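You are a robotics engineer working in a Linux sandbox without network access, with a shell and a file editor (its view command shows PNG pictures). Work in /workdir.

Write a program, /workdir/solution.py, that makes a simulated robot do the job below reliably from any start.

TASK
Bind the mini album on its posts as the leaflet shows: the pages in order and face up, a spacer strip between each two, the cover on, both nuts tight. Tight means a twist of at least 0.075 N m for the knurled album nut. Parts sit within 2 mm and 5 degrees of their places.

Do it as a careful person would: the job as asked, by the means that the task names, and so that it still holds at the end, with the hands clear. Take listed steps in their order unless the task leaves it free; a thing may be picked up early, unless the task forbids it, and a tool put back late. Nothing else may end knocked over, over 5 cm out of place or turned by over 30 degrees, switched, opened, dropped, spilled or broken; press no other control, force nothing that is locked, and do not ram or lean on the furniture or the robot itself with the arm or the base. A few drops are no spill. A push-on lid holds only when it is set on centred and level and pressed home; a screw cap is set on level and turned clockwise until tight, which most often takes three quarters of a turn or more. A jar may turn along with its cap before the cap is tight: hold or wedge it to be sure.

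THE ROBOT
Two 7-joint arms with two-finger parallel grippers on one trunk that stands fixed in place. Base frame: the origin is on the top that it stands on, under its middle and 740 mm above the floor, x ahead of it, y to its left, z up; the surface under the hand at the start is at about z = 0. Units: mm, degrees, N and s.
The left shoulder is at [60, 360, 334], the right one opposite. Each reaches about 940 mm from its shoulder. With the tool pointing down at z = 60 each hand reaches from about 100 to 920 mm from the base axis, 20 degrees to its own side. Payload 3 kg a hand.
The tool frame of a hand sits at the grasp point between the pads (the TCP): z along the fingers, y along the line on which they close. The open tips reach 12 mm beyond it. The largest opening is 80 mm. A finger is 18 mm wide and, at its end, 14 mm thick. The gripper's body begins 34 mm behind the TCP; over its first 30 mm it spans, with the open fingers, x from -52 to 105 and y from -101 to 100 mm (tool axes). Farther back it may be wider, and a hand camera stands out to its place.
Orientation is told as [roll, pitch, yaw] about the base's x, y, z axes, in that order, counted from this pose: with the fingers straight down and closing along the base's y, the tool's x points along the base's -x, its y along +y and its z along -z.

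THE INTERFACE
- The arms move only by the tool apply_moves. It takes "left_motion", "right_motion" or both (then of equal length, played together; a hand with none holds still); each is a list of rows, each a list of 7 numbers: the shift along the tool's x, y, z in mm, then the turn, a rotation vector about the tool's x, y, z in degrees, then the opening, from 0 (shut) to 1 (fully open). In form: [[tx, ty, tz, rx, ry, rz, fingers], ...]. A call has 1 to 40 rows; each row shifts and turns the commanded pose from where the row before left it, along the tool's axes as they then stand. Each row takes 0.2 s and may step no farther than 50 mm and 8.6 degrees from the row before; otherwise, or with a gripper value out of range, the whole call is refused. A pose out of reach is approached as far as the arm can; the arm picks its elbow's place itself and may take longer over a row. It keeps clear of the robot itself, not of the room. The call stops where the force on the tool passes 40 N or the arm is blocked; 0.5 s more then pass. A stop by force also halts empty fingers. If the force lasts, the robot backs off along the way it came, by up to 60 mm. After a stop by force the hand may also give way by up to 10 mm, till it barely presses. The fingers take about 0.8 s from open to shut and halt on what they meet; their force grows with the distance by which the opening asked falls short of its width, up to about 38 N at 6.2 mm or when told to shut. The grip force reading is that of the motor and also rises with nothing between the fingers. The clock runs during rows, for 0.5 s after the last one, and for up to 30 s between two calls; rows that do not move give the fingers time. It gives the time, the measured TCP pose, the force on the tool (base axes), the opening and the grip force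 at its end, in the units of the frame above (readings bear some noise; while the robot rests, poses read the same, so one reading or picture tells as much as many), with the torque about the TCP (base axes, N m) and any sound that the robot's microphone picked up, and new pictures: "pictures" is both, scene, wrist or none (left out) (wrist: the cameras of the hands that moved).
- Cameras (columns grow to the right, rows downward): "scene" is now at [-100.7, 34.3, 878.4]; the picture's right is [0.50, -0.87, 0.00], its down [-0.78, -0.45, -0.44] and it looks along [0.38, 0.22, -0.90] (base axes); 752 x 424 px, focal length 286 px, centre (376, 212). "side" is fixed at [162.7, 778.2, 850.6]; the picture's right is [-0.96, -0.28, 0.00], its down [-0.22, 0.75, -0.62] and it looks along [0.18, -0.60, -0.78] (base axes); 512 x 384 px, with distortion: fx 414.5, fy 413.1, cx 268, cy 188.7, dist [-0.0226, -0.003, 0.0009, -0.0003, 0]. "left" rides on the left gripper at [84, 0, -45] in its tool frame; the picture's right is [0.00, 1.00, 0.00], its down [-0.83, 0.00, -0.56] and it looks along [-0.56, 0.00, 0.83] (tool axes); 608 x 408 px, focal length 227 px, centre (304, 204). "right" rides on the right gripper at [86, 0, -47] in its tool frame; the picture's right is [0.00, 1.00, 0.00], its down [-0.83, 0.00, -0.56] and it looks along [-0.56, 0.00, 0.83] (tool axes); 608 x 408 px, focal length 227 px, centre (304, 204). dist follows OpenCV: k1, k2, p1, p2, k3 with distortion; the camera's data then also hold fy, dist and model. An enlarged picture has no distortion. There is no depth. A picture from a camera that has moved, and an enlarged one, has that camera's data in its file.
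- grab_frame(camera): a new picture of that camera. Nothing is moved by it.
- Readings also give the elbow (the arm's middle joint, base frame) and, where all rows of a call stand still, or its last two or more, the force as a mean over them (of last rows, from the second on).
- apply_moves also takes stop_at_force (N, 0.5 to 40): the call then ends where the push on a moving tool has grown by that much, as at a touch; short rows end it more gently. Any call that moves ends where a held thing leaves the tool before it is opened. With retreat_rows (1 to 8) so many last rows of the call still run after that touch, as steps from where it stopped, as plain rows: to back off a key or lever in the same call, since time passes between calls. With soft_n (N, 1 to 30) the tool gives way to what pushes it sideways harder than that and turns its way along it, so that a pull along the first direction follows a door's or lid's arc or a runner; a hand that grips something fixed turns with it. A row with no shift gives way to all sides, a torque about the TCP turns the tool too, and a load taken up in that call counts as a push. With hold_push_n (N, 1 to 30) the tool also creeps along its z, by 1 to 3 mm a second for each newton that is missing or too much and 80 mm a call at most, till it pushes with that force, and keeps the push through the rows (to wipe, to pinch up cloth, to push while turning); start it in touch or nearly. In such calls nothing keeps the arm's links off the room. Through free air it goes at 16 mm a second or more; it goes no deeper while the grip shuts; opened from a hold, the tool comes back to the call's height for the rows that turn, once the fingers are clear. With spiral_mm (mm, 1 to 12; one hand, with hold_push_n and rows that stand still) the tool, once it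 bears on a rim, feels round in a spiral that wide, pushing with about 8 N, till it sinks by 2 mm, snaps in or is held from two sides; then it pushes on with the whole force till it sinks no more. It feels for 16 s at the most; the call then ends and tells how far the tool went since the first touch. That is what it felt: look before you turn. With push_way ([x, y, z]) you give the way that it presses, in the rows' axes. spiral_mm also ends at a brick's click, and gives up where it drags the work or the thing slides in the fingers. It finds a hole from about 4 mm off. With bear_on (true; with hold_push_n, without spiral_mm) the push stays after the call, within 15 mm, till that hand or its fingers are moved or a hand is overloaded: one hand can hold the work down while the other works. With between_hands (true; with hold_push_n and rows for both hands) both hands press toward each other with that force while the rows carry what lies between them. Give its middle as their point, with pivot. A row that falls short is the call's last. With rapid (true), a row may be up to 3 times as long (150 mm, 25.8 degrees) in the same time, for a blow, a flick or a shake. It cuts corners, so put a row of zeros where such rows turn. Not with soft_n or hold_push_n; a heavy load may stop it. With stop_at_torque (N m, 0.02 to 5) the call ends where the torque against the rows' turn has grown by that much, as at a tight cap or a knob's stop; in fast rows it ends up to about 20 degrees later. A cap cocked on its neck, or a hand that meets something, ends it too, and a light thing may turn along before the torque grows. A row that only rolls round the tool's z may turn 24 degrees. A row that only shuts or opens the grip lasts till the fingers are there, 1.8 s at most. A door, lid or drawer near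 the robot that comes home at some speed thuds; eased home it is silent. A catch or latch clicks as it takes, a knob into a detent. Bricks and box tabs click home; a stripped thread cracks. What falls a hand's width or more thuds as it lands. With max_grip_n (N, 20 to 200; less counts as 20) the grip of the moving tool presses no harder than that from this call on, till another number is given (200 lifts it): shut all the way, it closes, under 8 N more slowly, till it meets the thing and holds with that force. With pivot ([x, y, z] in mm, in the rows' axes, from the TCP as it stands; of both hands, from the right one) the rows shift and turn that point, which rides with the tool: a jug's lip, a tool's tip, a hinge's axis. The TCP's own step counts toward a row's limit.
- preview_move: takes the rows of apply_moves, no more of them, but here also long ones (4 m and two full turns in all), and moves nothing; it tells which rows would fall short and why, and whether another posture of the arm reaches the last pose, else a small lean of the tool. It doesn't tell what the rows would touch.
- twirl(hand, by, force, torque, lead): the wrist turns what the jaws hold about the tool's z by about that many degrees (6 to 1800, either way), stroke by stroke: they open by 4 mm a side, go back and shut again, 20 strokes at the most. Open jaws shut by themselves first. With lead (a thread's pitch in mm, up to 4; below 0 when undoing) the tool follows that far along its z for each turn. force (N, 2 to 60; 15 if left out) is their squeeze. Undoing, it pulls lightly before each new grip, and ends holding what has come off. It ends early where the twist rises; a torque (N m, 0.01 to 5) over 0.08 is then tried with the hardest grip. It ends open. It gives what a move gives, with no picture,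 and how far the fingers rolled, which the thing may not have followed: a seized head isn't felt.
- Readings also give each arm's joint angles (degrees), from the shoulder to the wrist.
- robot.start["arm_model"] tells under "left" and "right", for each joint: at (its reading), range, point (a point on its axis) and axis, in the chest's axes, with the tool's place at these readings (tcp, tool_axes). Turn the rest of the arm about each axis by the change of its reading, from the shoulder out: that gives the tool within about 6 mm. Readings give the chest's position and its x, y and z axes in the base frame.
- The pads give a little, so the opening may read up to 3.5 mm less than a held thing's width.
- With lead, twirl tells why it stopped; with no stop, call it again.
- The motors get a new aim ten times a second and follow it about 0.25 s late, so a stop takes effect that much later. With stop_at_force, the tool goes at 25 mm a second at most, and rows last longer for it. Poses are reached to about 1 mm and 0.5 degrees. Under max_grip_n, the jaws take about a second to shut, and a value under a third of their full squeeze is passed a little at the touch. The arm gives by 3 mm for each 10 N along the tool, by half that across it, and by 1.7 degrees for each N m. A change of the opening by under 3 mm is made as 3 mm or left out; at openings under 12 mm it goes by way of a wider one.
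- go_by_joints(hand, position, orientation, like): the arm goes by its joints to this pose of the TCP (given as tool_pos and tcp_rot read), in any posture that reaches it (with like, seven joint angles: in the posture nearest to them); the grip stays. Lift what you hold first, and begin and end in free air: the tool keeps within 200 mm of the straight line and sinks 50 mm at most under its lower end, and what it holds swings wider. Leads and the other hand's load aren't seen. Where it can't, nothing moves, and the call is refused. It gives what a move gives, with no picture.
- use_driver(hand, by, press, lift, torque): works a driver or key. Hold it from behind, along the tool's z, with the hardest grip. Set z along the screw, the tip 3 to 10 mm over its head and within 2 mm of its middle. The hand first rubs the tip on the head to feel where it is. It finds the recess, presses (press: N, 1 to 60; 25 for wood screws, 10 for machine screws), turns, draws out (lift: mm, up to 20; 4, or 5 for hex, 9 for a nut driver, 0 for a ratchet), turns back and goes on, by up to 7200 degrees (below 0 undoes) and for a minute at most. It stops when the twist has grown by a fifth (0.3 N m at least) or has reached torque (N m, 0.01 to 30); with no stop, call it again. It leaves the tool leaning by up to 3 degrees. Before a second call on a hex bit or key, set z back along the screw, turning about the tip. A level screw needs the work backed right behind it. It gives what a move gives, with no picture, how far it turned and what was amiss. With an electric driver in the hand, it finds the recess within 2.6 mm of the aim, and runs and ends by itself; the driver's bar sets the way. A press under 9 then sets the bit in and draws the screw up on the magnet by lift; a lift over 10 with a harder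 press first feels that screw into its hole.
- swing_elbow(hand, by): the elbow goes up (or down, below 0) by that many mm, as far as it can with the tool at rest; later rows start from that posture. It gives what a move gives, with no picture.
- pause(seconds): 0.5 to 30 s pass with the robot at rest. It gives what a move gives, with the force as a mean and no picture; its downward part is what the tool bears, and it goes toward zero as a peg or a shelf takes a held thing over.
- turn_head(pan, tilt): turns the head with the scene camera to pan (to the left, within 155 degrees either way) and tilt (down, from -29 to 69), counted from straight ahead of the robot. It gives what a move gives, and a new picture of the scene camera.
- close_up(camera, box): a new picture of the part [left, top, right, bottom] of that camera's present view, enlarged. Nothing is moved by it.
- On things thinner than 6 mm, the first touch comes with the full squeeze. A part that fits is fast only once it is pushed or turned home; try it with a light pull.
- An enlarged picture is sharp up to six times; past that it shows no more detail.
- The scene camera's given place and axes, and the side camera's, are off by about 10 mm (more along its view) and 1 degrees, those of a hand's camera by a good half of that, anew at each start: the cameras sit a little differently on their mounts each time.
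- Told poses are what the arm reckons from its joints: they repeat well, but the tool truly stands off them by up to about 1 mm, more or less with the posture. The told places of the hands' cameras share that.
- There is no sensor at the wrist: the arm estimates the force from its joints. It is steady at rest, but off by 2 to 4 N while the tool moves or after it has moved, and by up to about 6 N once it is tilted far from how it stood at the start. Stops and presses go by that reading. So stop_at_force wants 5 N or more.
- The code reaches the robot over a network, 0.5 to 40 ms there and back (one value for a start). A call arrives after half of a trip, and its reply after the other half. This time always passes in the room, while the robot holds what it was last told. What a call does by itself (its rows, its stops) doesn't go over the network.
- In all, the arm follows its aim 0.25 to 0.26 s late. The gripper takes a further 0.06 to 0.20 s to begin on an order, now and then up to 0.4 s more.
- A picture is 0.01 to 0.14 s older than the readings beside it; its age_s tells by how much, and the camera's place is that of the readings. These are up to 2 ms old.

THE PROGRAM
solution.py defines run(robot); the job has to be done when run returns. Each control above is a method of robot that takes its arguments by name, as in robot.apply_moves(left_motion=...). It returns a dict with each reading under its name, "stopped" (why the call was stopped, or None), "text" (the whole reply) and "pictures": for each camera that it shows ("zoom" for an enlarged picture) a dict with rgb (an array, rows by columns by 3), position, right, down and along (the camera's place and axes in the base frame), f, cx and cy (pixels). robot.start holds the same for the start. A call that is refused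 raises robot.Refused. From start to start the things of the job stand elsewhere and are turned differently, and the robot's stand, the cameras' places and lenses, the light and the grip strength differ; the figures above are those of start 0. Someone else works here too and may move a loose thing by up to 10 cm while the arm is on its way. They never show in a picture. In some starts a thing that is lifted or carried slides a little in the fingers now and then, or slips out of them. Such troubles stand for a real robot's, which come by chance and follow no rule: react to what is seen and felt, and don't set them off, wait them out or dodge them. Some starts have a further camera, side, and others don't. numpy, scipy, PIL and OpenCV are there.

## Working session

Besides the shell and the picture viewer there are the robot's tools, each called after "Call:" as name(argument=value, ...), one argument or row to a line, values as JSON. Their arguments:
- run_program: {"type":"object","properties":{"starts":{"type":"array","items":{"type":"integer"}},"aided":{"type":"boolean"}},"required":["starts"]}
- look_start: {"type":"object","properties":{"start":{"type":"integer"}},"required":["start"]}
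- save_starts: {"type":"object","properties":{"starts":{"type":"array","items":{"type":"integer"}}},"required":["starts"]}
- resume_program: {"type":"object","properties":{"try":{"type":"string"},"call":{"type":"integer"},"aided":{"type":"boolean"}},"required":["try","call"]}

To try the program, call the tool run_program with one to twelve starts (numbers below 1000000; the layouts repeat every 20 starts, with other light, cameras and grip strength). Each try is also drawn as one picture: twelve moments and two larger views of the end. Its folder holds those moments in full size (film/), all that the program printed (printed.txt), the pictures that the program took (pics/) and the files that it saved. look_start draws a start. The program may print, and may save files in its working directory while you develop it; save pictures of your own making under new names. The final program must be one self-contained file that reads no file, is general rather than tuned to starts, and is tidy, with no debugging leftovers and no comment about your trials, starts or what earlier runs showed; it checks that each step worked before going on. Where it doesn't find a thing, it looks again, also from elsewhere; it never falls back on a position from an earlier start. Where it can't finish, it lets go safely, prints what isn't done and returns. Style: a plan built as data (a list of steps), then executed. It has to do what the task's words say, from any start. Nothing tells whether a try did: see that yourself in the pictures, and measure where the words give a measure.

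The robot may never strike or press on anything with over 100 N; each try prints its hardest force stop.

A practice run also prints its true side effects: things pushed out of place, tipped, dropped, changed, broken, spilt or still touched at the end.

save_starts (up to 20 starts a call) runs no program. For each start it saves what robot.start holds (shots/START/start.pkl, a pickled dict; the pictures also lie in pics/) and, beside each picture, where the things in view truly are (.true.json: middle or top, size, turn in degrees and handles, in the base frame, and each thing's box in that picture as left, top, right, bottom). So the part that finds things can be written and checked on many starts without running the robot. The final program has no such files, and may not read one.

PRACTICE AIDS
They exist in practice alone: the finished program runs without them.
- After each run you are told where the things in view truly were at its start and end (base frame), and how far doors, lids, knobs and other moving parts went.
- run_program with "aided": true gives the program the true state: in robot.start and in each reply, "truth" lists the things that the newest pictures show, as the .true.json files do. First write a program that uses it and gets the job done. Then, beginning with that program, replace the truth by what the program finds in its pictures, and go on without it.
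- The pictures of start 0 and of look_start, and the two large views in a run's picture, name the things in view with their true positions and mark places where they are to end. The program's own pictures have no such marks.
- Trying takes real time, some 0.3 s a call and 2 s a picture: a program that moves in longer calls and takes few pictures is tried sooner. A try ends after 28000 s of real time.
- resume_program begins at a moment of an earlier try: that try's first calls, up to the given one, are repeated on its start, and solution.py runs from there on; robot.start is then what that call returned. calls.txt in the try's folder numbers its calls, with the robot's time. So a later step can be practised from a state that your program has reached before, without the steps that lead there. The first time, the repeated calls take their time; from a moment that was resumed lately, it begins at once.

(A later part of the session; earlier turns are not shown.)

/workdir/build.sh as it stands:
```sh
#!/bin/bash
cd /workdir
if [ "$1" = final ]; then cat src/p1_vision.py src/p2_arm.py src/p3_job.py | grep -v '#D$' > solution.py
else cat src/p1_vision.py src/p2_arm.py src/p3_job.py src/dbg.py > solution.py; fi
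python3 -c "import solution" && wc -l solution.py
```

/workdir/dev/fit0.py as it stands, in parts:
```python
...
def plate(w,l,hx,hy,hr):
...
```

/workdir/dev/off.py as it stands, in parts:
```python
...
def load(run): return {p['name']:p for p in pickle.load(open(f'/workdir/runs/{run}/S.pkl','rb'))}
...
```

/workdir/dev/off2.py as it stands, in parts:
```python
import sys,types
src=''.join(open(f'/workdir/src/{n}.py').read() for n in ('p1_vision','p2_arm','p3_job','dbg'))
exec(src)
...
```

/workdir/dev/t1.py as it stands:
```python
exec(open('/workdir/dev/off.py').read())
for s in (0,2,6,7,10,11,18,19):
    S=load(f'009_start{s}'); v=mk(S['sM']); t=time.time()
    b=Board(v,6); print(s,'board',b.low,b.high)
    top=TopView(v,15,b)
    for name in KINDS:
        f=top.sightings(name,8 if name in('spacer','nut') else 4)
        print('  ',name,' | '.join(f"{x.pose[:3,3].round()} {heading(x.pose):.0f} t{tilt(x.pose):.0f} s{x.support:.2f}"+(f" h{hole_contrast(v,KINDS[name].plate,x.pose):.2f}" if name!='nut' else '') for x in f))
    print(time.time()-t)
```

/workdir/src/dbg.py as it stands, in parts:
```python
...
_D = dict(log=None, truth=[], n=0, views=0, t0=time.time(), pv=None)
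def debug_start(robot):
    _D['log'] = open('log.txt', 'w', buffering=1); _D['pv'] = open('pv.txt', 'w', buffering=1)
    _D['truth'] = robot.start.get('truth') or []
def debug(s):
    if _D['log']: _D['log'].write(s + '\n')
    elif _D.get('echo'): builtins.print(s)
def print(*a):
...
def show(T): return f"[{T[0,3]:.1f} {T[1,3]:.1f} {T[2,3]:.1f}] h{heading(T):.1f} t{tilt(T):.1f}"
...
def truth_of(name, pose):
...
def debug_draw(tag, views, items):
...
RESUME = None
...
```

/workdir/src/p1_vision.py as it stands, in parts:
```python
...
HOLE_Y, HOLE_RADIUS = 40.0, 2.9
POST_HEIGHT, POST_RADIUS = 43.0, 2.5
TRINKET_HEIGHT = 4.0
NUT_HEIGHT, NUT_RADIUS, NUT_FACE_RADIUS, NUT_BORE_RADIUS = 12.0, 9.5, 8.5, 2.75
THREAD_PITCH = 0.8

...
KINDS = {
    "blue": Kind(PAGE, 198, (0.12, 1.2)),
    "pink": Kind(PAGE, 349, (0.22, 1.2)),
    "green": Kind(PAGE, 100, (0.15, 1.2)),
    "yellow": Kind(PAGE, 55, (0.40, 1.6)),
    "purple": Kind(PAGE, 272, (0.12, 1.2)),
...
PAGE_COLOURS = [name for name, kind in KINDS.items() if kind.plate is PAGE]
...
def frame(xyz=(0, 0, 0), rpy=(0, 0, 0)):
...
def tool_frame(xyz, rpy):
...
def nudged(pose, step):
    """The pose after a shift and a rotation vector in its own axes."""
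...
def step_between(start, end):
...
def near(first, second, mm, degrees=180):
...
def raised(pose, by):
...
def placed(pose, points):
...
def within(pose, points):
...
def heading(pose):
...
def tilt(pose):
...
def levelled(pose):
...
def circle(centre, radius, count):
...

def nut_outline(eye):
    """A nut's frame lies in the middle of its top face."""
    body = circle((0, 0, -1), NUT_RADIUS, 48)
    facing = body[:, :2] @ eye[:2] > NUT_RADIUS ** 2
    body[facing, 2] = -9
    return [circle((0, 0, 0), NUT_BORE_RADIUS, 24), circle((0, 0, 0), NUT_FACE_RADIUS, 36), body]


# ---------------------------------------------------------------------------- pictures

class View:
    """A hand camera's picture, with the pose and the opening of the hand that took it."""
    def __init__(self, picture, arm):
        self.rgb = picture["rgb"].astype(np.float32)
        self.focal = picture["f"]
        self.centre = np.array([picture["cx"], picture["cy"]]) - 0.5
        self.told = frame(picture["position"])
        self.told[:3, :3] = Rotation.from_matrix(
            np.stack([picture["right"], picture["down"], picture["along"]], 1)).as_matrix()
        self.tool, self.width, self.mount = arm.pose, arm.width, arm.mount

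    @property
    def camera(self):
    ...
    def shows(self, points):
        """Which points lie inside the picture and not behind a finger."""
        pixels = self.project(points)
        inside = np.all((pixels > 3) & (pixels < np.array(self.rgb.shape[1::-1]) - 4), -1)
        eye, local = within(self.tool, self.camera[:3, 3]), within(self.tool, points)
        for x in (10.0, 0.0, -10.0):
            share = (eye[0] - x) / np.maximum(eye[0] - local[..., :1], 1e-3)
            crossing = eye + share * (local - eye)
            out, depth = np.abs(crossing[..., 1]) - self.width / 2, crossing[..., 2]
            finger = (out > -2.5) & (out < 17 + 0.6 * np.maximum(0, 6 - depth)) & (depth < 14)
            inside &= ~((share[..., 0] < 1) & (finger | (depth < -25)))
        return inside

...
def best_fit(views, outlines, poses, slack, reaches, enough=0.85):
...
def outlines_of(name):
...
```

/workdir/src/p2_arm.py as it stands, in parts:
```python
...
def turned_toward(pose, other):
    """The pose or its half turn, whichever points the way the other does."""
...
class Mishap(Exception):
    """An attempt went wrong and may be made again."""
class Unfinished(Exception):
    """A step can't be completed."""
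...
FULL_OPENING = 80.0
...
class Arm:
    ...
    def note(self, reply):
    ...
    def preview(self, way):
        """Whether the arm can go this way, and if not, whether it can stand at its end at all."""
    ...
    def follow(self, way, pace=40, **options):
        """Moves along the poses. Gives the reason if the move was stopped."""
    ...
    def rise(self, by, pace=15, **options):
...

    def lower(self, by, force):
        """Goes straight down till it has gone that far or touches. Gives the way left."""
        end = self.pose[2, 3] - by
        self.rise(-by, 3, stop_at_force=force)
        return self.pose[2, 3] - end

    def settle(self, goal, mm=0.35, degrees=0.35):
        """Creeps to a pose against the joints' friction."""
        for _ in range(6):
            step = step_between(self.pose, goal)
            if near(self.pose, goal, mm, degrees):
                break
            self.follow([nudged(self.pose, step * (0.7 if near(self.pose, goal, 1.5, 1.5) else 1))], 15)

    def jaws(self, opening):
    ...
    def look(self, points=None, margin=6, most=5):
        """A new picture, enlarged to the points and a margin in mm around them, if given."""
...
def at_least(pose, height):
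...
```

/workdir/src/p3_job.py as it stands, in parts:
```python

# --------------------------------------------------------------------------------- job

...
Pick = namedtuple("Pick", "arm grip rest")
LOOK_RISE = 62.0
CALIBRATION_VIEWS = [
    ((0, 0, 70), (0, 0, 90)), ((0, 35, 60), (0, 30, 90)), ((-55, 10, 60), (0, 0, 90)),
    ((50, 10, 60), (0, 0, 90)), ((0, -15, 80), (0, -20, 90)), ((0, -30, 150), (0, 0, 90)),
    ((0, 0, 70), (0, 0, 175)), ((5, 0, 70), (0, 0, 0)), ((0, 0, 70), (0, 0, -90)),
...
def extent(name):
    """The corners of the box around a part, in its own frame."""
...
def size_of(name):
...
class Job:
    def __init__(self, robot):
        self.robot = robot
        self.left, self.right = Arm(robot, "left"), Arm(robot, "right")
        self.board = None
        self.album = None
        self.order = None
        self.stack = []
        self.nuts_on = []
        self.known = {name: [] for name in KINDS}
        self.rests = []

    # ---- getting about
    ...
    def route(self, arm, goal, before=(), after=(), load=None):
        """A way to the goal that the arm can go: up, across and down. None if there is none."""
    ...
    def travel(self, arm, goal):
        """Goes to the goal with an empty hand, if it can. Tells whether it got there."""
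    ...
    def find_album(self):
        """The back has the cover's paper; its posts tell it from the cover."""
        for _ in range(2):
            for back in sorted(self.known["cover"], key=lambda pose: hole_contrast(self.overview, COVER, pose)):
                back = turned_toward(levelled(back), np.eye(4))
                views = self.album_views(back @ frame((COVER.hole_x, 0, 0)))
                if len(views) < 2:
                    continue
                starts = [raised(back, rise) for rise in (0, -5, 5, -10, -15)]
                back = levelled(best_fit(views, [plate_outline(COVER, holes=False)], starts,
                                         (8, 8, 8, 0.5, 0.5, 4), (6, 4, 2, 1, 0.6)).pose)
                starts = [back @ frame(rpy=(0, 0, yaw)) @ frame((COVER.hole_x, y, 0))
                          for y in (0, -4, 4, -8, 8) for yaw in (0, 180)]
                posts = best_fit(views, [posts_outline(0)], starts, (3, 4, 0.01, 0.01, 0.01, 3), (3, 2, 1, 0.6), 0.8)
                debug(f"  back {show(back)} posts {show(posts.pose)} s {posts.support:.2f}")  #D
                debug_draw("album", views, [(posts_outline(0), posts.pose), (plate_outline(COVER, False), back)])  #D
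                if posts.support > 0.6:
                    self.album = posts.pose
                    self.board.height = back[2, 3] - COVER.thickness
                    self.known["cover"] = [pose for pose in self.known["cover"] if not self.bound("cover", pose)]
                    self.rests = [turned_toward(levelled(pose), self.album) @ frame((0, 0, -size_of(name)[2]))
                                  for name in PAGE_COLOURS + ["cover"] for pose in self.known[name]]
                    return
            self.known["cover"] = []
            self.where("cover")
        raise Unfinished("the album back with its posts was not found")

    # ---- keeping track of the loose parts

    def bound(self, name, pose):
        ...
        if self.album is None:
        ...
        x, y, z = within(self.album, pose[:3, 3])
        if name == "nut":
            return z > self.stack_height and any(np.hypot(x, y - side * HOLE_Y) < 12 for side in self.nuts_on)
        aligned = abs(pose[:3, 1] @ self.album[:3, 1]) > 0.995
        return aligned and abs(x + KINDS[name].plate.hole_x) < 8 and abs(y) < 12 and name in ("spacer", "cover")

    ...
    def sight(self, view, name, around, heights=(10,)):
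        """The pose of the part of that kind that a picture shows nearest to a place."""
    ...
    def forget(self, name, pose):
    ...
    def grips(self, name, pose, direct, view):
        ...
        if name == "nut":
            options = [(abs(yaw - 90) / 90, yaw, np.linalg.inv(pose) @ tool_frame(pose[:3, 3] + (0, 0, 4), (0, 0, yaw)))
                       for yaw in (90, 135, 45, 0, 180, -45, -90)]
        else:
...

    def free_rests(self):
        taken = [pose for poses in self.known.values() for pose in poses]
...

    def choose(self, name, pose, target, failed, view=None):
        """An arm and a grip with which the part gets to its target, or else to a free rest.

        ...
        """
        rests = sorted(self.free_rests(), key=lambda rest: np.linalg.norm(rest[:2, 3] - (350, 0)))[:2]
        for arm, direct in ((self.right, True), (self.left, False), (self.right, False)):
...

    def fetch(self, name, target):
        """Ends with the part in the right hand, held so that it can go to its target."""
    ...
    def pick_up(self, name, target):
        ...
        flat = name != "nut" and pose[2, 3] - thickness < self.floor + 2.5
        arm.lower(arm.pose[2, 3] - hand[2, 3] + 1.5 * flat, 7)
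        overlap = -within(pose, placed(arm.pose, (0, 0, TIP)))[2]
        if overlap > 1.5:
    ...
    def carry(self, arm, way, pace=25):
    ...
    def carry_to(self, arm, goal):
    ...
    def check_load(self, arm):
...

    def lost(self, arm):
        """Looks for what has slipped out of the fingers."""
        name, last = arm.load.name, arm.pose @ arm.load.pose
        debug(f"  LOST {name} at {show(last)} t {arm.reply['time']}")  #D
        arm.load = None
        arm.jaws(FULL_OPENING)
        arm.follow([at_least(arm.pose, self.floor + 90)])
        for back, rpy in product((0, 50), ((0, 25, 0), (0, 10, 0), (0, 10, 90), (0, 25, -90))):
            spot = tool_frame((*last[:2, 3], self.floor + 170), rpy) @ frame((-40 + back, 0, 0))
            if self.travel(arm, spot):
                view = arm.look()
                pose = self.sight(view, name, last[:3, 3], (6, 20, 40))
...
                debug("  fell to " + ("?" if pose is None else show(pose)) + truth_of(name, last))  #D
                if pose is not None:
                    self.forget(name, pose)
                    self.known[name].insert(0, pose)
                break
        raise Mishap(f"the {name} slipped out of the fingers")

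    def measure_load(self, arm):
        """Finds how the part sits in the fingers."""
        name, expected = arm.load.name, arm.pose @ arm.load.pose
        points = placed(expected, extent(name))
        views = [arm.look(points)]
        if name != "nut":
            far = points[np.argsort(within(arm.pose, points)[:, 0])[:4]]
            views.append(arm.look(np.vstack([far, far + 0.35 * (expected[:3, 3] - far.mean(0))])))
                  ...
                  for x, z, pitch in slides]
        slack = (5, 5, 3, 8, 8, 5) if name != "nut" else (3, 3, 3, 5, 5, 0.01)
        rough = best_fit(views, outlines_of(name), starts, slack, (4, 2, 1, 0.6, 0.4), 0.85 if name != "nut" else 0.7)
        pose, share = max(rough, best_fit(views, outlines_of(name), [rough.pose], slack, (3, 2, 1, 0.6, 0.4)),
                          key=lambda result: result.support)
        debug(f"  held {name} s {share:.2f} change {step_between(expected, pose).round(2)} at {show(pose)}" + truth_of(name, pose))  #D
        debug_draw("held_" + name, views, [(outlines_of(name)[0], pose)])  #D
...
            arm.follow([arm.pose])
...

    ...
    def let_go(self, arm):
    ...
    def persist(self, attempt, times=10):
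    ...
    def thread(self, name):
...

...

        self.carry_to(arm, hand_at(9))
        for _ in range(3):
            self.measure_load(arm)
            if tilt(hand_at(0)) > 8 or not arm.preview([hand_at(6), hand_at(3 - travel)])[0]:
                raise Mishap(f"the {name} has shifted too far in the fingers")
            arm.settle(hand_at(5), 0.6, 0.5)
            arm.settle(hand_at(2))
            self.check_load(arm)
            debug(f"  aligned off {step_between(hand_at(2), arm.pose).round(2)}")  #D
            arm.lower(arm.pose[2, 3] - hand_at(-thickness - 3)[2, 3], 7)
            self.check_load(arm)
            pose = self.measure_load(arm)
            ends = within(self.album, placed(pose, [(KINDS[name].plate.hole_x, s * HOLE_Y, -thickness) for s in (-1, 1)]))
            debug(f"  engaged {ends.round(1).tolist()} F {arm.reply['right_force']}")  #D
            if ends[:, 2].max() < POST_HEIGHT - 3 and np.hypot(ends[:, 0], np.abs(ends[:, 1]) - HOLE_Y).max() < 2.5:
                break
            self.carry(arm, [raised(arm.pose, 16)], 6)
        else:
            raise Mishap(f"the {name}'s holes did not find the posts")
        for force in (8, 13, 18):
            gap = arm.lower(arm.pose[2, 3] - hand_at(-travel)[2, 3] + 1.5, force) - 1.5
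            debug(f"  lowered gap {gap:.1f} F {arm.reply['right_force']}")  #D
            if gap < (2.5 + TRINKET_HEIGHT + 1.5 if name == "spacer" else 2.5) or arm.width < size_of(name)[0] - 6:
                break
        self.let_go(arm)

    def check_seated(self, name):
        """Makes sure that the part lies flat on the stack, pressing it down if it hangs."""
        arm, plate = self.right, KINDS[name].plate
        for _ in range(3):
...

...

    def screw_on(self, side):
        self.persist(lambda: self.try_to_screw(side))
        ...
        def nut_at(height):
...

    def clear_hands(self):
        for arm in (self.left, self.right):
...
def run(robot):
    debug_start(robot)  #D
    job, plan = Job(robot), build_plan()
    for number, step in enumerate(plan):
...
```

View /workdir/dev/a.png

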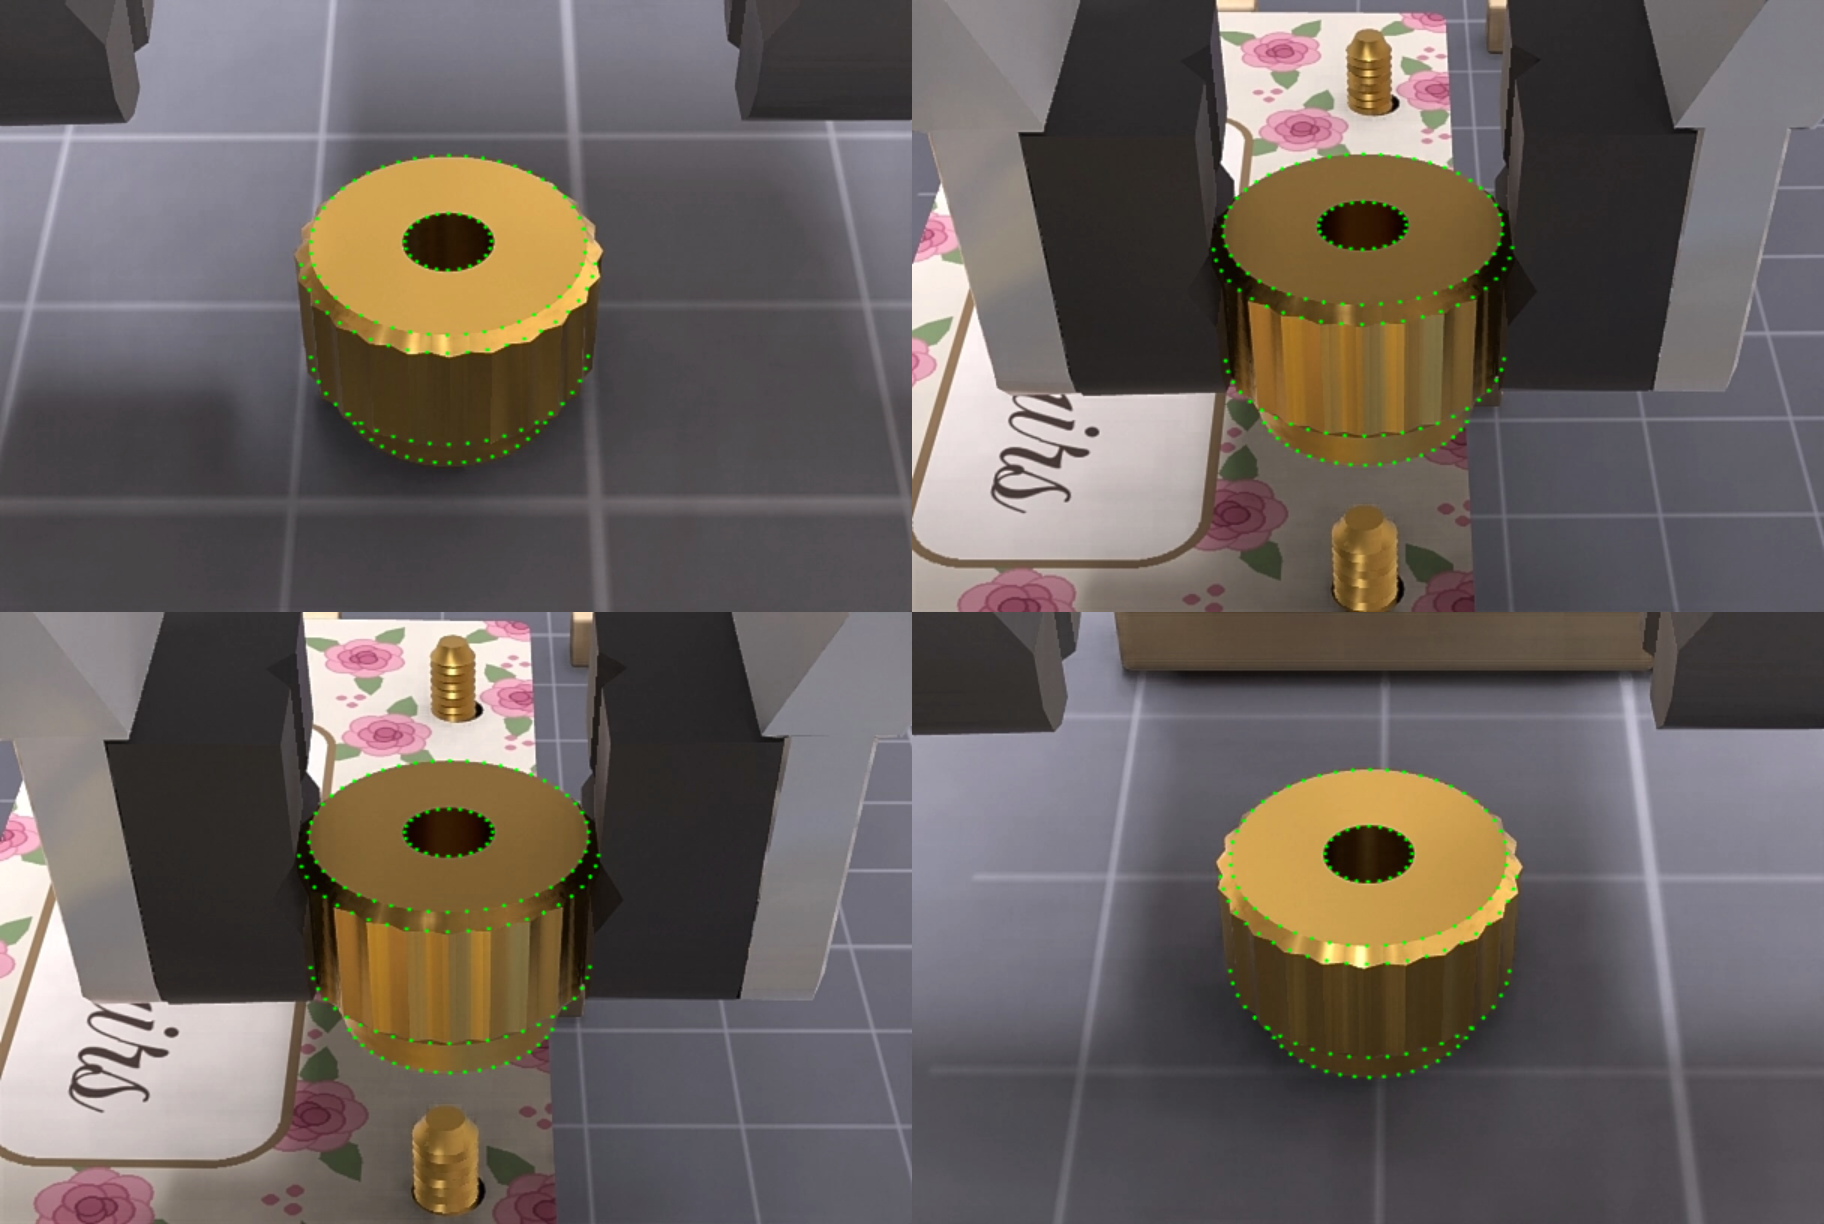

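```bash
cd /workdir && grep -B4 -A4 "engaged" runs/012_start1/log.txt | grep -v drawn | cut -c1-130 | awk '/view/{v=$0;next} /held/{print v; print; next} /stopped/{print substr($0,1,60);next} {print}' | head -70
```

```text
    view 25 right [281.8 169.4 58.8] h90.0 t0.4 f965
  held blue s 0.89 change [ 0.17 -0.49 -0.1   0.01  0.04  0.06] at [282.0 169.9 51.6] h0.1 t0.2  TRUE [281.0, 169.0, 51.0] y-90.0 
  engaged [[1.3, -40.7, 36.6], [1.2, 39.3, 36.4]] F [1.1, -1.9, -1.5]
    stopped right [282.1 169.1 55.2] h90.0 t0.4 w 52.8: stop
  lowered gap 32.9 F [0.3, -2.2, 0.1]
    stopped right [281.8 170.0 55.2] h89.9 t0.7 w 52.8: stop
  lowered gap 32.9 F [-0.4, -1.8, 1.1]
--
    view 35 right [299.3 169.5 57.9] h90.0 t0.3 f1136
  held spacer s 0.81 change [ 0.09  0.01  0.04 -0.01  0.09  0.2 ] at [299.6 170.1 51.8] h0.1 t0.6  TRUE [299.0, 170.0, 49.0] y90.0
  engaged [[-0.0, -40.6, 35.6], [-0.2, 39.4, 35.9]] F [1.1, -1.1, 1.2]
    stopped right [299.3 170.0 54.1] h90.1 t0.3 w 15.8: stop
  lowered gap 29.0 F [0.2, -0.5, 0.4]
    stopped right [299.8 169.6 30.8] h90.0 t0.3 w 15.8: stop
  lowered gap 5.7 F [0.6, -0.3, 2.7]
--
    view 47 right [280.8 170.6 59.9] h89.8 t0.7 f967
  held pink s 0.95 change [ 0.01  0.23  0.37  0.06 -0.08 -0.04] at [281.0 171.0 52.1] h0.0 t0.3  TRUE [280.0, 170.0, 52.0] y-90.0 
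  engaged [[0.3, -39.8, 37.0], [0.5, 40.2, 37.3]] F [0.1, -0.2, -0.5]
  lowered gap 0.5 F [0.4, -1.2, 4.2]
  posts [299.7 170.8 12.0] h0.1 t0.0 s 0.86  TRUE [280.0, 170.0, 30.0] y-90.0 t0 z[6.0, 53.0]
--
    view 59 right [299.1 170.6 58.7] h90.1 t0.8 f1136
  held spacer s 0.92 change [ 0.08 -0.18  0.62  0.06 -0.1  -0.1 ] at [299.2 171.0 52.0] h0.2 t0.3  TRUE [298.0, 170.0, 49.0] y90.0
  engaged [[-0.3, -39.8, 35.9], [-0.5, 40.2, 35.9]] F [1.9, -1.0, 0.7]
    stopped right [299.3 170.6 38.3] h90.1 t0.7 w 15.8: stop
  lowered gap 5.5 F [0.0, 0.1, 1.3]
--
    view 67 right [280.5 154.7 58.1] h90.1 t0.5 f1032
  held green s 0.88 change [-0.25 -0.04  0.13  0.04  0.03 -0.01] at [280.3 170.1 51.9] h0.2 t0.3  TRUE [279.0, 169.0, 52.0] y-90.0
  engaged [[-0.2, -40.4, 36.9], [-0.3, 39.6, 37.0]] F [1.8, -1.3, 0.1]
    stopped right [280.1 154.9 54.3] h90.1 t0.4 w 52.8: stop
  lowered gap 19.0 F [0.1, -1.2, 1.5]
    stopped right [280.6 155.0 54.0] h90.0 t0.6 w 52.8: stop
  lowered gap 18.7 F [0.8, -1.8, 1.0]
--
    view 81 right [299.0 170.5 60.0] h90.2 t0.7 f1136
  held spacer s 0.88 change [ 0.01 -0.01 -0.24  0.07 -0.07  0.06] at [299.3 170.6 52.3] h0.2 t0.4  TRUE [298.0, 170.0, 49.0] y90.0
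  engaged [[-0.3, -40.6, 35.9], [-0.4, 39.4, 36.5]] F [0.1, -1.0, -1.7]
    stopped right [298.9 171.3 45.3] h90.3 t0.6 w 15.8: stop
  lowered gap 4.5 F [0.1, -0.3, 2.0]
--
    view 89 right [280.6 171.0 60.1] h90.1 t0.1 f968
  held yellow s 0.94 change [-0.11 -0.62 -0.08  0.01  0.04  0.01] at [280.6 171.0 52.0] h0.1 t0.2  TRUE [280.0, 170.0, 52.0] y-90.
  engaged [[-0.2, -40.1, 37.0], [-0.1, 39.9, 36.9]] F [1.3, -1.6, -0.4]
  lowered gap 0.3 F [0.8, -1.8, 5.5]
  posts [299.6 171.4 12.0] h0.0 t0.0 s 0.91  TRUE [280.0, 170.0, 30.0] y-90.0 t0 z[6.0, 53.0]
--
    view 97 right [299.6 170.8 59.1] h90.0 t0.4 f1136
  held spacer s 0.87 change [-0.15  0.35  0.25  0.02  0.04  0.03] at [299.7 171.5 52.6] h0.1 t0.4  TRUE [299.0, 171.0, 50.0] y90.0
  engaged [[0.1, -39.8, 36.4], [0.0, 40.2, 36.8]] F [0.7, 0.5, -0.2]
    stopped right [299.6 171.0 55.2] h90.0 t0.2 w 15.8: stop
  lowered gap 8.7 F [0.5, -0.3, 0.4]
    stopped right [299.5 171.0 52.4] h90.0 t0.1 w 15.8: stop
  lowered gap 5.9 F [1.4, -0.5, 2.7]
--
    view 105 right [281.0 170.9 58.3] h89.9 t0.7 f954
  held purple s 0.91 change [-0.25 -0.03 -0.1   0.05 -0.06 -0.03] at [280.8 171.1 51.7] h-0.0 t0.2  TRUE [280.0, 171.0, 50.0] y-90
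  engaged [[-0.2, -39.9, 36.6], [-0.2, 40.1, 36.5]] F [0.7, -0.6, 0.3]
    stopped right [281.6 171.2 51.4] h89.8 t0.4 w 52.8: stop
  lowered gap 1.7 F [0.8, -1.0, 0.9]
--
    view 113 right [281.4 170.6 58.7] h89.8 t0.1 f957
  held cover s 0.90 change [ 0.02 -0.35 -0.15 -0.02 -0.03  0.11] at [281.3 170.9 51.8] h-0.0 t0.2  TRUE [281.0, 170.0, 50.0] y-90.
  engaged [[0.3, -39.8, 35.8], [0.1, 40.2, 35.7]] F [0.6, -1.3, 0.6]
  lowered gap -0.2 F [-0.1, -2.1, 3.7]
  posts [299.0 170.7 12.0] h-0.0 t0.0 s 0.86  TRUE [280.0, 171.0, 30.0] y-90.0 t0 z[6.0, 53.0]
```

```bash
cd /workdir && cat > dev/ed.py <<'E'
class F:
    def __init__(s,p): s.p='/workdir/src/'+p+'.py'; s.s=open(s.p).read()
    def rep(s,a,b,all=False):
        n=s.s.count(a); assert n==1 or (all and n>1),(n,a); s.s=s.s.replace(a,b)
    def between(s,a,b,new):
        assert s.s.count(a)==1,(s.s.count(a),a)
        i=s.s.index(a); j=s.s.index(b,i) if b else len(s.s); s.s=s.s[:i]+new+s.s[j:]
    def save(s): open(s.p,'w').write(s.s)
E
python3 - <<'E'
exec(open('/workdir/dev/ed.py').read())
f=F('p1_vision')
f.rep('NUT_HEIGHT, NUT_RADIUS, NUT_FACE_RADIUS, NUT_BORE_RADIUS = 12.0, 9.5, 8.5, 2.75\n','''NUT_HEIGHT, NUT_RADIUS, NUT_FACE_RADIUS, NUT_BORE_RADIUS = 12.0, 9.5, 8.7, 2.85
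COLLAR_HEIGHT, COLLAR_RADIUS = 3.6, 7.5
''')
f.between('def nut_outline(eye):','# ------','''def nut_outline(eye):
    """A nut's frame lies in the middle of its top face; its collar is at the bottom."""
    body = circle((0, 0, NUT_FACE_RADIUS - NUT_RADIUS), NUT_RADIUS - 0.1, 48)
    collar = circle((0, 0, -NUT_HEIGHT), COLLAR_RADIUS, 48)
    slope = (body[:, :2] @ eye[:2] / NUT_RADIUS - NUT_RADIUS) / max(eye[2], 1)
    body[slope > 0, 2] = COLLAR_HEIGHT - NUT_HEIGHT
    return [circle((0, 0, 0), NUT_BORE_RADIUS, 24), circle((0, 0, 0), NUT_FACE_RADIUS, 48),
            body[slope > -0.7], collar[slope * COLLAR_HEIGHT > NUT_RADIUS - COLLAR_RADIUS + 0.5]]


''')
f.rep('''        self.tool, self.width, self.mount = arm.pose, arm.width, arm.mount
''','''        self.tool, self.width, self.mount = arm.pose, arm.width, arm.mount
        self.finger_margin = 2.5
''')
f.rep('finger = (out > -2.5) &','finger = (out > -self.finger_margin) &')
f.save()

f=F('p2_arm')
f.between('    def lower(self','    def settle','''    def descend(self, goal, force=7):
        """Goes down to a pose, or till it touches. Gives the height left."""
        self.follow([goal], 3, stop_at_force=force)
        return self.pose[2, 3] - goal[2, 3]

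    def lower(self, by, force=7):
        return self.descend(raised(self.pose, -by), force)

    def wiggle(self, radius):
        """Circles about its place while pressing down lightly, to get a hole past a ledge."""
        turns = np.linspace(0, 4 * np.pi, 17)
        way = [nudged(self.pose, radius * np.array([np.cos(a), np.sin(a), 0, 0, 0, 0.5 * np.sin(1.5 * a)])) for a in turns]
        self.follow(way + [self.pose], hold_push_n=5)

''')
f.save()

f=F('p3_job')
f.rep('''        if name != "nut":
            far =''','''        if name == "nut":
            views[0].finger_margin = -0.5
        else:
            far =''')
f.between('        slack = (5, 5, 3, 8, 8, 5) if','        debug(f"  held','''        slack = (5, 5, 3, 8, 8, 5)
        rough = best_fit(views, outlines_of(name), starts, slack, (4, 2, 1, 0.6, 0.4))
        pose, share = max(rough, best_fit(views, outlines_of(name), [rough.pose], slack, (2.5, 1.5, 1, 0.6, 0.4)),
                          key=lambda result: result.support)
''')
f.rep('if share < (0.7 if name != "nut" else 0.5):','if share < 0.7:')
f.rep('''        self.rests = []
''','''        self.rests = {}
''')
f.rep('''                    self.rests = [turned_toward(levelled(pose), self.album) @ frame((0, 0, -size_of(name)[2]))
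                                  for name in PAGE_COLOURS + ["cover"] for pose in self.known[name]]
''','''                    self.note_rests()
''')
f.rep('''    # ---- keeping track of the loose parts
''','''    def note_rests(self):
        """Where the parts lie at first, others can be laid down later."""
        risers = [turned_toward(levelled(pose), self.album) @ frame((0, 0, -size_of(name)[2]))
                  for name in PAGE_COLOURS + ["cover"] for pose in self.known[name]]
        self.rests = {name: risers for name in KINDS}
        self.rests["nut"] = [frame((*pose[:2, 3], self.floor)) for pose in self.known["nut"] + risers]

    # ---- keeping track of the loose parts
''')
f.between('    def free_rests(self):','    def choose','''    def free_rests(self, name):
        taken = [pose for poses in self.known.values() for pose in poses]
        return [rest for rest in self.rests[name] if not any(near(rest, pose, 50 if name == "nut" else 60) for pose in taken)]

''')
f.rep('self.free_rests()','self.free_rests(name)',all=True)
f.between('        self.carry_to(arm, hand_at(9))','    def check_seated','''        self.carry_to(arm, hand_at(9))
        for _ in range(3):
            self.measure_load(arm)
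            if tilt(hand_at(0)) > 8 or not arm.preview([hand_at(6), hand_at(3 - travel)])[0]:
                raise Mishap(f"the {name} has shifted too far in the fingers")
            arm.settle(hand_at(7), 0.8, 0.5)
            for gap in (4, 1.5, -2, -5):
                if arm.descend(hand_at(gap)) > 2:
                    break
                debug(f"  gap {gap} off {step_between(hand_at(gap), arm.pose).round(2)}")  #D
            self.check_load(arm)
            pose = self.measure_load(arm)
            ends = within(self.album, placed(pose, [(KINDS[name].plate.hole_x, s * HOLE_Y, -thickness) for s in (-1, 1)]))
            debug(f"  engaged {ends.round(1).tolist()} F {arm.reply['right_force']}")  #D
            if ends[:, 2].max() < POST_HEIGHT - 3 and np.hypot(ends[:, 0], np.abs(ends[:, 1]) - HOLE_Y).max() < 2.5:
                break
            self.carry(arm, [raised(arm.pose, 14)], 6)
        else:
            raise Mishap(f"the {name}'s holes did not find the posts")
        for radius in (0.7, 1.3, None):
            gap = arm.descend(hand_at(-travel - 1.5)) - 1.5
            debug(f"  lowered gap {gap:.1f} F {arm.reply['right_force']}")  #D
            if gap < 2.5 + TRINKET_HEIGHT * (name == "spacer") or radius is None or arm.width < size_of(name)[0] - 6:
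                break
            arm.wiggle(radius)
            debug(f"  wiggled {show(arm.pose)} {arm.reply['text'].split('head pan')[-1]!r}")  #D
        self.let_go(arm)

''')
f.between('    def screw_on(self','    def clear_hands','''    def nut_at(self, side, height):
        """The pose of a nut on a post, with its underside at that height above the back."""
        return frame(placed(self.album, (0, side * HOLE_Y, height + NUT_HEIGHT)))

    def hand_on_nut(self, side, height, yaw):
        return self.nut_at(side, height) @ tool_frame((0, 0, NUT_GRIP), (0, 0, yaw))

    def screw_on(self, side):
        self.persist(lambda: self.turn_tight(side, self.set_nut_on(side)))

    def set_nut_on(self, side):
        """Sets a nut level on the tip of a post. Gives the hand's heading."""
        arm = self.right
        self.fetch("nut", lambda load: [self.hand_on_nut(side, POST_HEIGHT, yaw) for yaw in (90, 135)])
        for yaw in (90, 135, 160):
            strokes = [self.hand_on_nut(side, self.stack_height, yaw + by) for by in (0, -50, 0, 30)]
            if self.route(arm, self.hand_on_nut(side, POST_HEIGHT + 8, yaw), after=strokes, load=arm.load):
                break
        self.carry_to(arm, self.hand_on_nut(side, POST_HEIGHT + 8, yaw))

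        def hand_at(gap):
            nut = self.nut_at(side, POST_HEIGHT + gap)
            hand = self.hand_on_nut(side, POST_HEIGHT + gap, yaw)
            return frame(placed(nut, (0, 0, -NUT_HEIGHT)) - placed(hand @ arm.load.pose, (0, 0, -NUT_HEIGHT))) @ hand

        for gaps in ((7, 4), (1.5,)):
            self.measure_load(arm)
            if tilt(arm.load.pose) > 3.5 or np.hypot(*arm.load.pose[:2, 3]) > 1.5 or arm.load.pose[2, 3] > NUT_GRIP + 4:
                raise Mishap("the nut has shifted in the fingers")
            for gap in gaps:
                self.carry(arm, [hand_at(gap)], 5)
        arm.settle(hand_at(1.5))
        depth = 3.5 - arm.descend(hand_at(-3.5), 6)
        debug(f"  nut down depth {depth:.1f} {show(arm.pose @ arm.load.pose)} post {self.nut_at(side, POST_HEIGHT)[:3, 3].round(1)}")  #D
        self.check_load(arm)
        return yaw

    def twirl(self, by):
        """Turns the nut in the right hand. Tells whether the twist rose."""
        arm = self.right
        stopped = arm.note(self.robot.twirl(hand=arm.side, by=by, force=15, torque=TIGHTENING_TWIST,
                                            lead=float(np.copysign(THREAD_PITCH, by))))
        arm.opening, arm.load = arm.width, None
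        debug(f"  twirl {show(arm.pose)} w {arm.width} {arm.reply['text'].split('head pan')[-1]!r} T {arm.reply['right_ft_torque']}")  #D
        return "rose" in (stopped or "")

    def nut_height(self, side, expected):
        """How high the nut's underside stands above the back, or None if it isn't level on its post."""
        view = self.right.look(placed(self.nut_at(side, expected), extent("nut")))
        view.finger_margin = 1.0
        starts = [self.nut_at(side, expected + rise) for rise in (0, 2, -2, 4)]
        pose, share = best_fit([view], [nut_outline], starts, (1, 1, 3, 4, 4, 1), (2.5, 1.5, 1, 0.6, 0.4), 0.75)
        x, y, z = within(self.album, placed(pose, (0, 0, -NUT_HEIGHT)))
        debug(f"  nut s {share:.2f} {x:.1f} {y:.1f} {z:.1f} tilt {tilt(pose):.1f} expected {expected:.1f} stack {self.stack_height}" + truth_of("nut", pose))  #D
        debug_draw("nut", [view], [(nut_outline, pose)])  #D
        return z if share > 0.55 and np.hypot(x, y - side * HOLE_Y) < 3 and tilt(pose) < 5 else None

    def turn_tight(self, side, yaw):
        arm, height = self.right, POST_HEIGHT - 1
        for by in [360] + [720] * 6:
            tight = self.twirl(by)
            height = self.nut_height(side, height - THREAD_PITCH * arm.reply["fingers rolled"] / 360)
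            if height is None:
                arm.rise(30)
                self.look_for_fallen(arm, "nut", self.nut_at(side, self.stack_height))
                raise Mishap("the nut did not take the thread")
            if QUICK: tight, height = True, self.stack_height  #D
            if tight and height < self.stack_height + 1.5:
                self.nuts_on.append(side)
                arm.rise(30)
                return
            arm.settle(self.hand_on_nut(side, height, yaw), 0.5, 0.5)
        arm.rise(30)
        raise Unfinished("the nut does not come tight")

''')
f.between('    def lost(self','    def measure_load','''    def lost(self, arm):
        name, last = arm.load.name, arm.pose @ arm.load.pose
        debug(f"  LOST {name} at {show(last)} t {arm.reply['time']}")  #D
        arm.load = None
        arm.jaws(FULL_OPENING)
        self.look_for_fallen(arm, name, last)
        raise Mishap(f"the {name} slipped out of the fingers")

    def look_for_fallen(self, arm, name, last):
        """Looks for a part below the place where it was last held."""
        arm.follow([at_least(arm.pose, self.floor + 90)])
        for back, rpy in product((0, 50), ((0, 25, 0), (0, 10, 0), (0, 10, 90), (0, 25, -90))):
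            spot = tool_frame((*last[:2, 3], self.floor + 170), rpy) @ frame((-40 + back, 0, 0))
            if self.travel(arm, spot):
                view = arm.look()
                pose = self.sight(view, name, last[:3, 3], (6, 20, 40))
                debug_draw("lost_" + name, [view], [] if pose is None else [(outlines_of(name)[0], pose)])  #D
                debug("  fell to " + ("?" if pose is None else show(pose)) + truth_of(name, last))  #D
                if pose is not None:
                    self.forget(name, pose)
                    self.known[name].insert(0, pose)
                return

''')
f.rep('tool_frame(pose[:3, 3] + (0, 0, 4), (0, 0, yaw))','tool_frame(pose[:3, 3] + (0, 0, NUT_GRIP), (0, 0, yaw))')
f.rep('LOOK_RISE = 62.0\n','LOOK_RISE = 62.0\nNUT_GRIP = 4.0\nTIGHTENING_TWIST = 0.15\n')
f.rep('''        arm.lower(arm.pose[2, 3] - hand[2, 3] + 1.5 * flat, 7)
''','''        arm.descend(raised(hand, -1.5 * flat))
''')
f.rep('''    debug_start(robot)  #D
''','''    if debug_start(robot): return  #D
''')
f.save()

f=F('dbg')
f.rep('''    _D['truth'] = robot.start.get('truth') or []
''','''    _D['truth'] = robot.start.get('truth') or []
    if robot.start['time'] > 5 and not RESUME:
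        experiment(robot); return True
''')
f.s+='''
QUICK = True
def experiment(robot):
    arm = Arm(robot, 'right'); arm.opening = arm.width
    def state(tag):
        r = robot.grab_frame(camera='right')
        debug(f"{tag} " + str([(t['centre'], t['yaw']) for t in r['truth'] if 'nut' in t['name']]))
    state('start'); home = arm.pose
    for torque in (0.15, 0.2, 0.3, 0.4, 0.55, 0.8):
        r = robot.twirl(hand='right', by=90, force=15, torque=torque, lead=0.8); arm.note(r)
        debug(f"twirl {torque} {r['text'].split('head pan')[-1]!r} {show(arm.pose)} T {r['right_ft_torque']}")
        state('  after'); arm.opening = arm.width; arm.settle(home)
'''
f.save()
E
./build.sh; grep -n twirl runs/012_start1/calls.txt; python3 dev/t1.py | grep nut
```

```text
1540 solution.py
958:958 771.9 s twirl
962:962 822.2 s twirl
966:966 873.4 s twirl
969:969 908.9 s twirl
1008:1008 961.5 s twirl
1015:1015 1013.9 s twirl
1021:1021 1065.6 s twirl
1027:1027 1104.4 s twirl
   nut [386. 123.  16.] -0 t0 s0.87 | [386. 203.  18.] 0 t0 s0.82
   nut [380. 129.  14.] 0 t0 s0.85 | [395. 220.  15.] 0 t0 s0.79
   nut [322. 314.  17.] 0 t0 s0.83 | [322. 233.  19.] 0 t0 s0.81
   nut [377. 210.  14.] -0 t0 s0.81 | [376. 141.  13.] 0 t0 s0.85
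   nut [388. 130.  16.] 0 t0 s0.86 | [406. 204.  16.] -0 t0 s0.80
   nut [358. 213.  16.] 0 t0 s0.81 | [374. 127.  15.] 0 t0 s0.87
   nut [335. 257.  18.] 0 t0 s0.79 | [334. 178.  18.] 0 t0 s0.94
   nut [331.  31.  17.] -0 t0 s0.84 | [331. 111.  20.] -0 t0 s0.94
```

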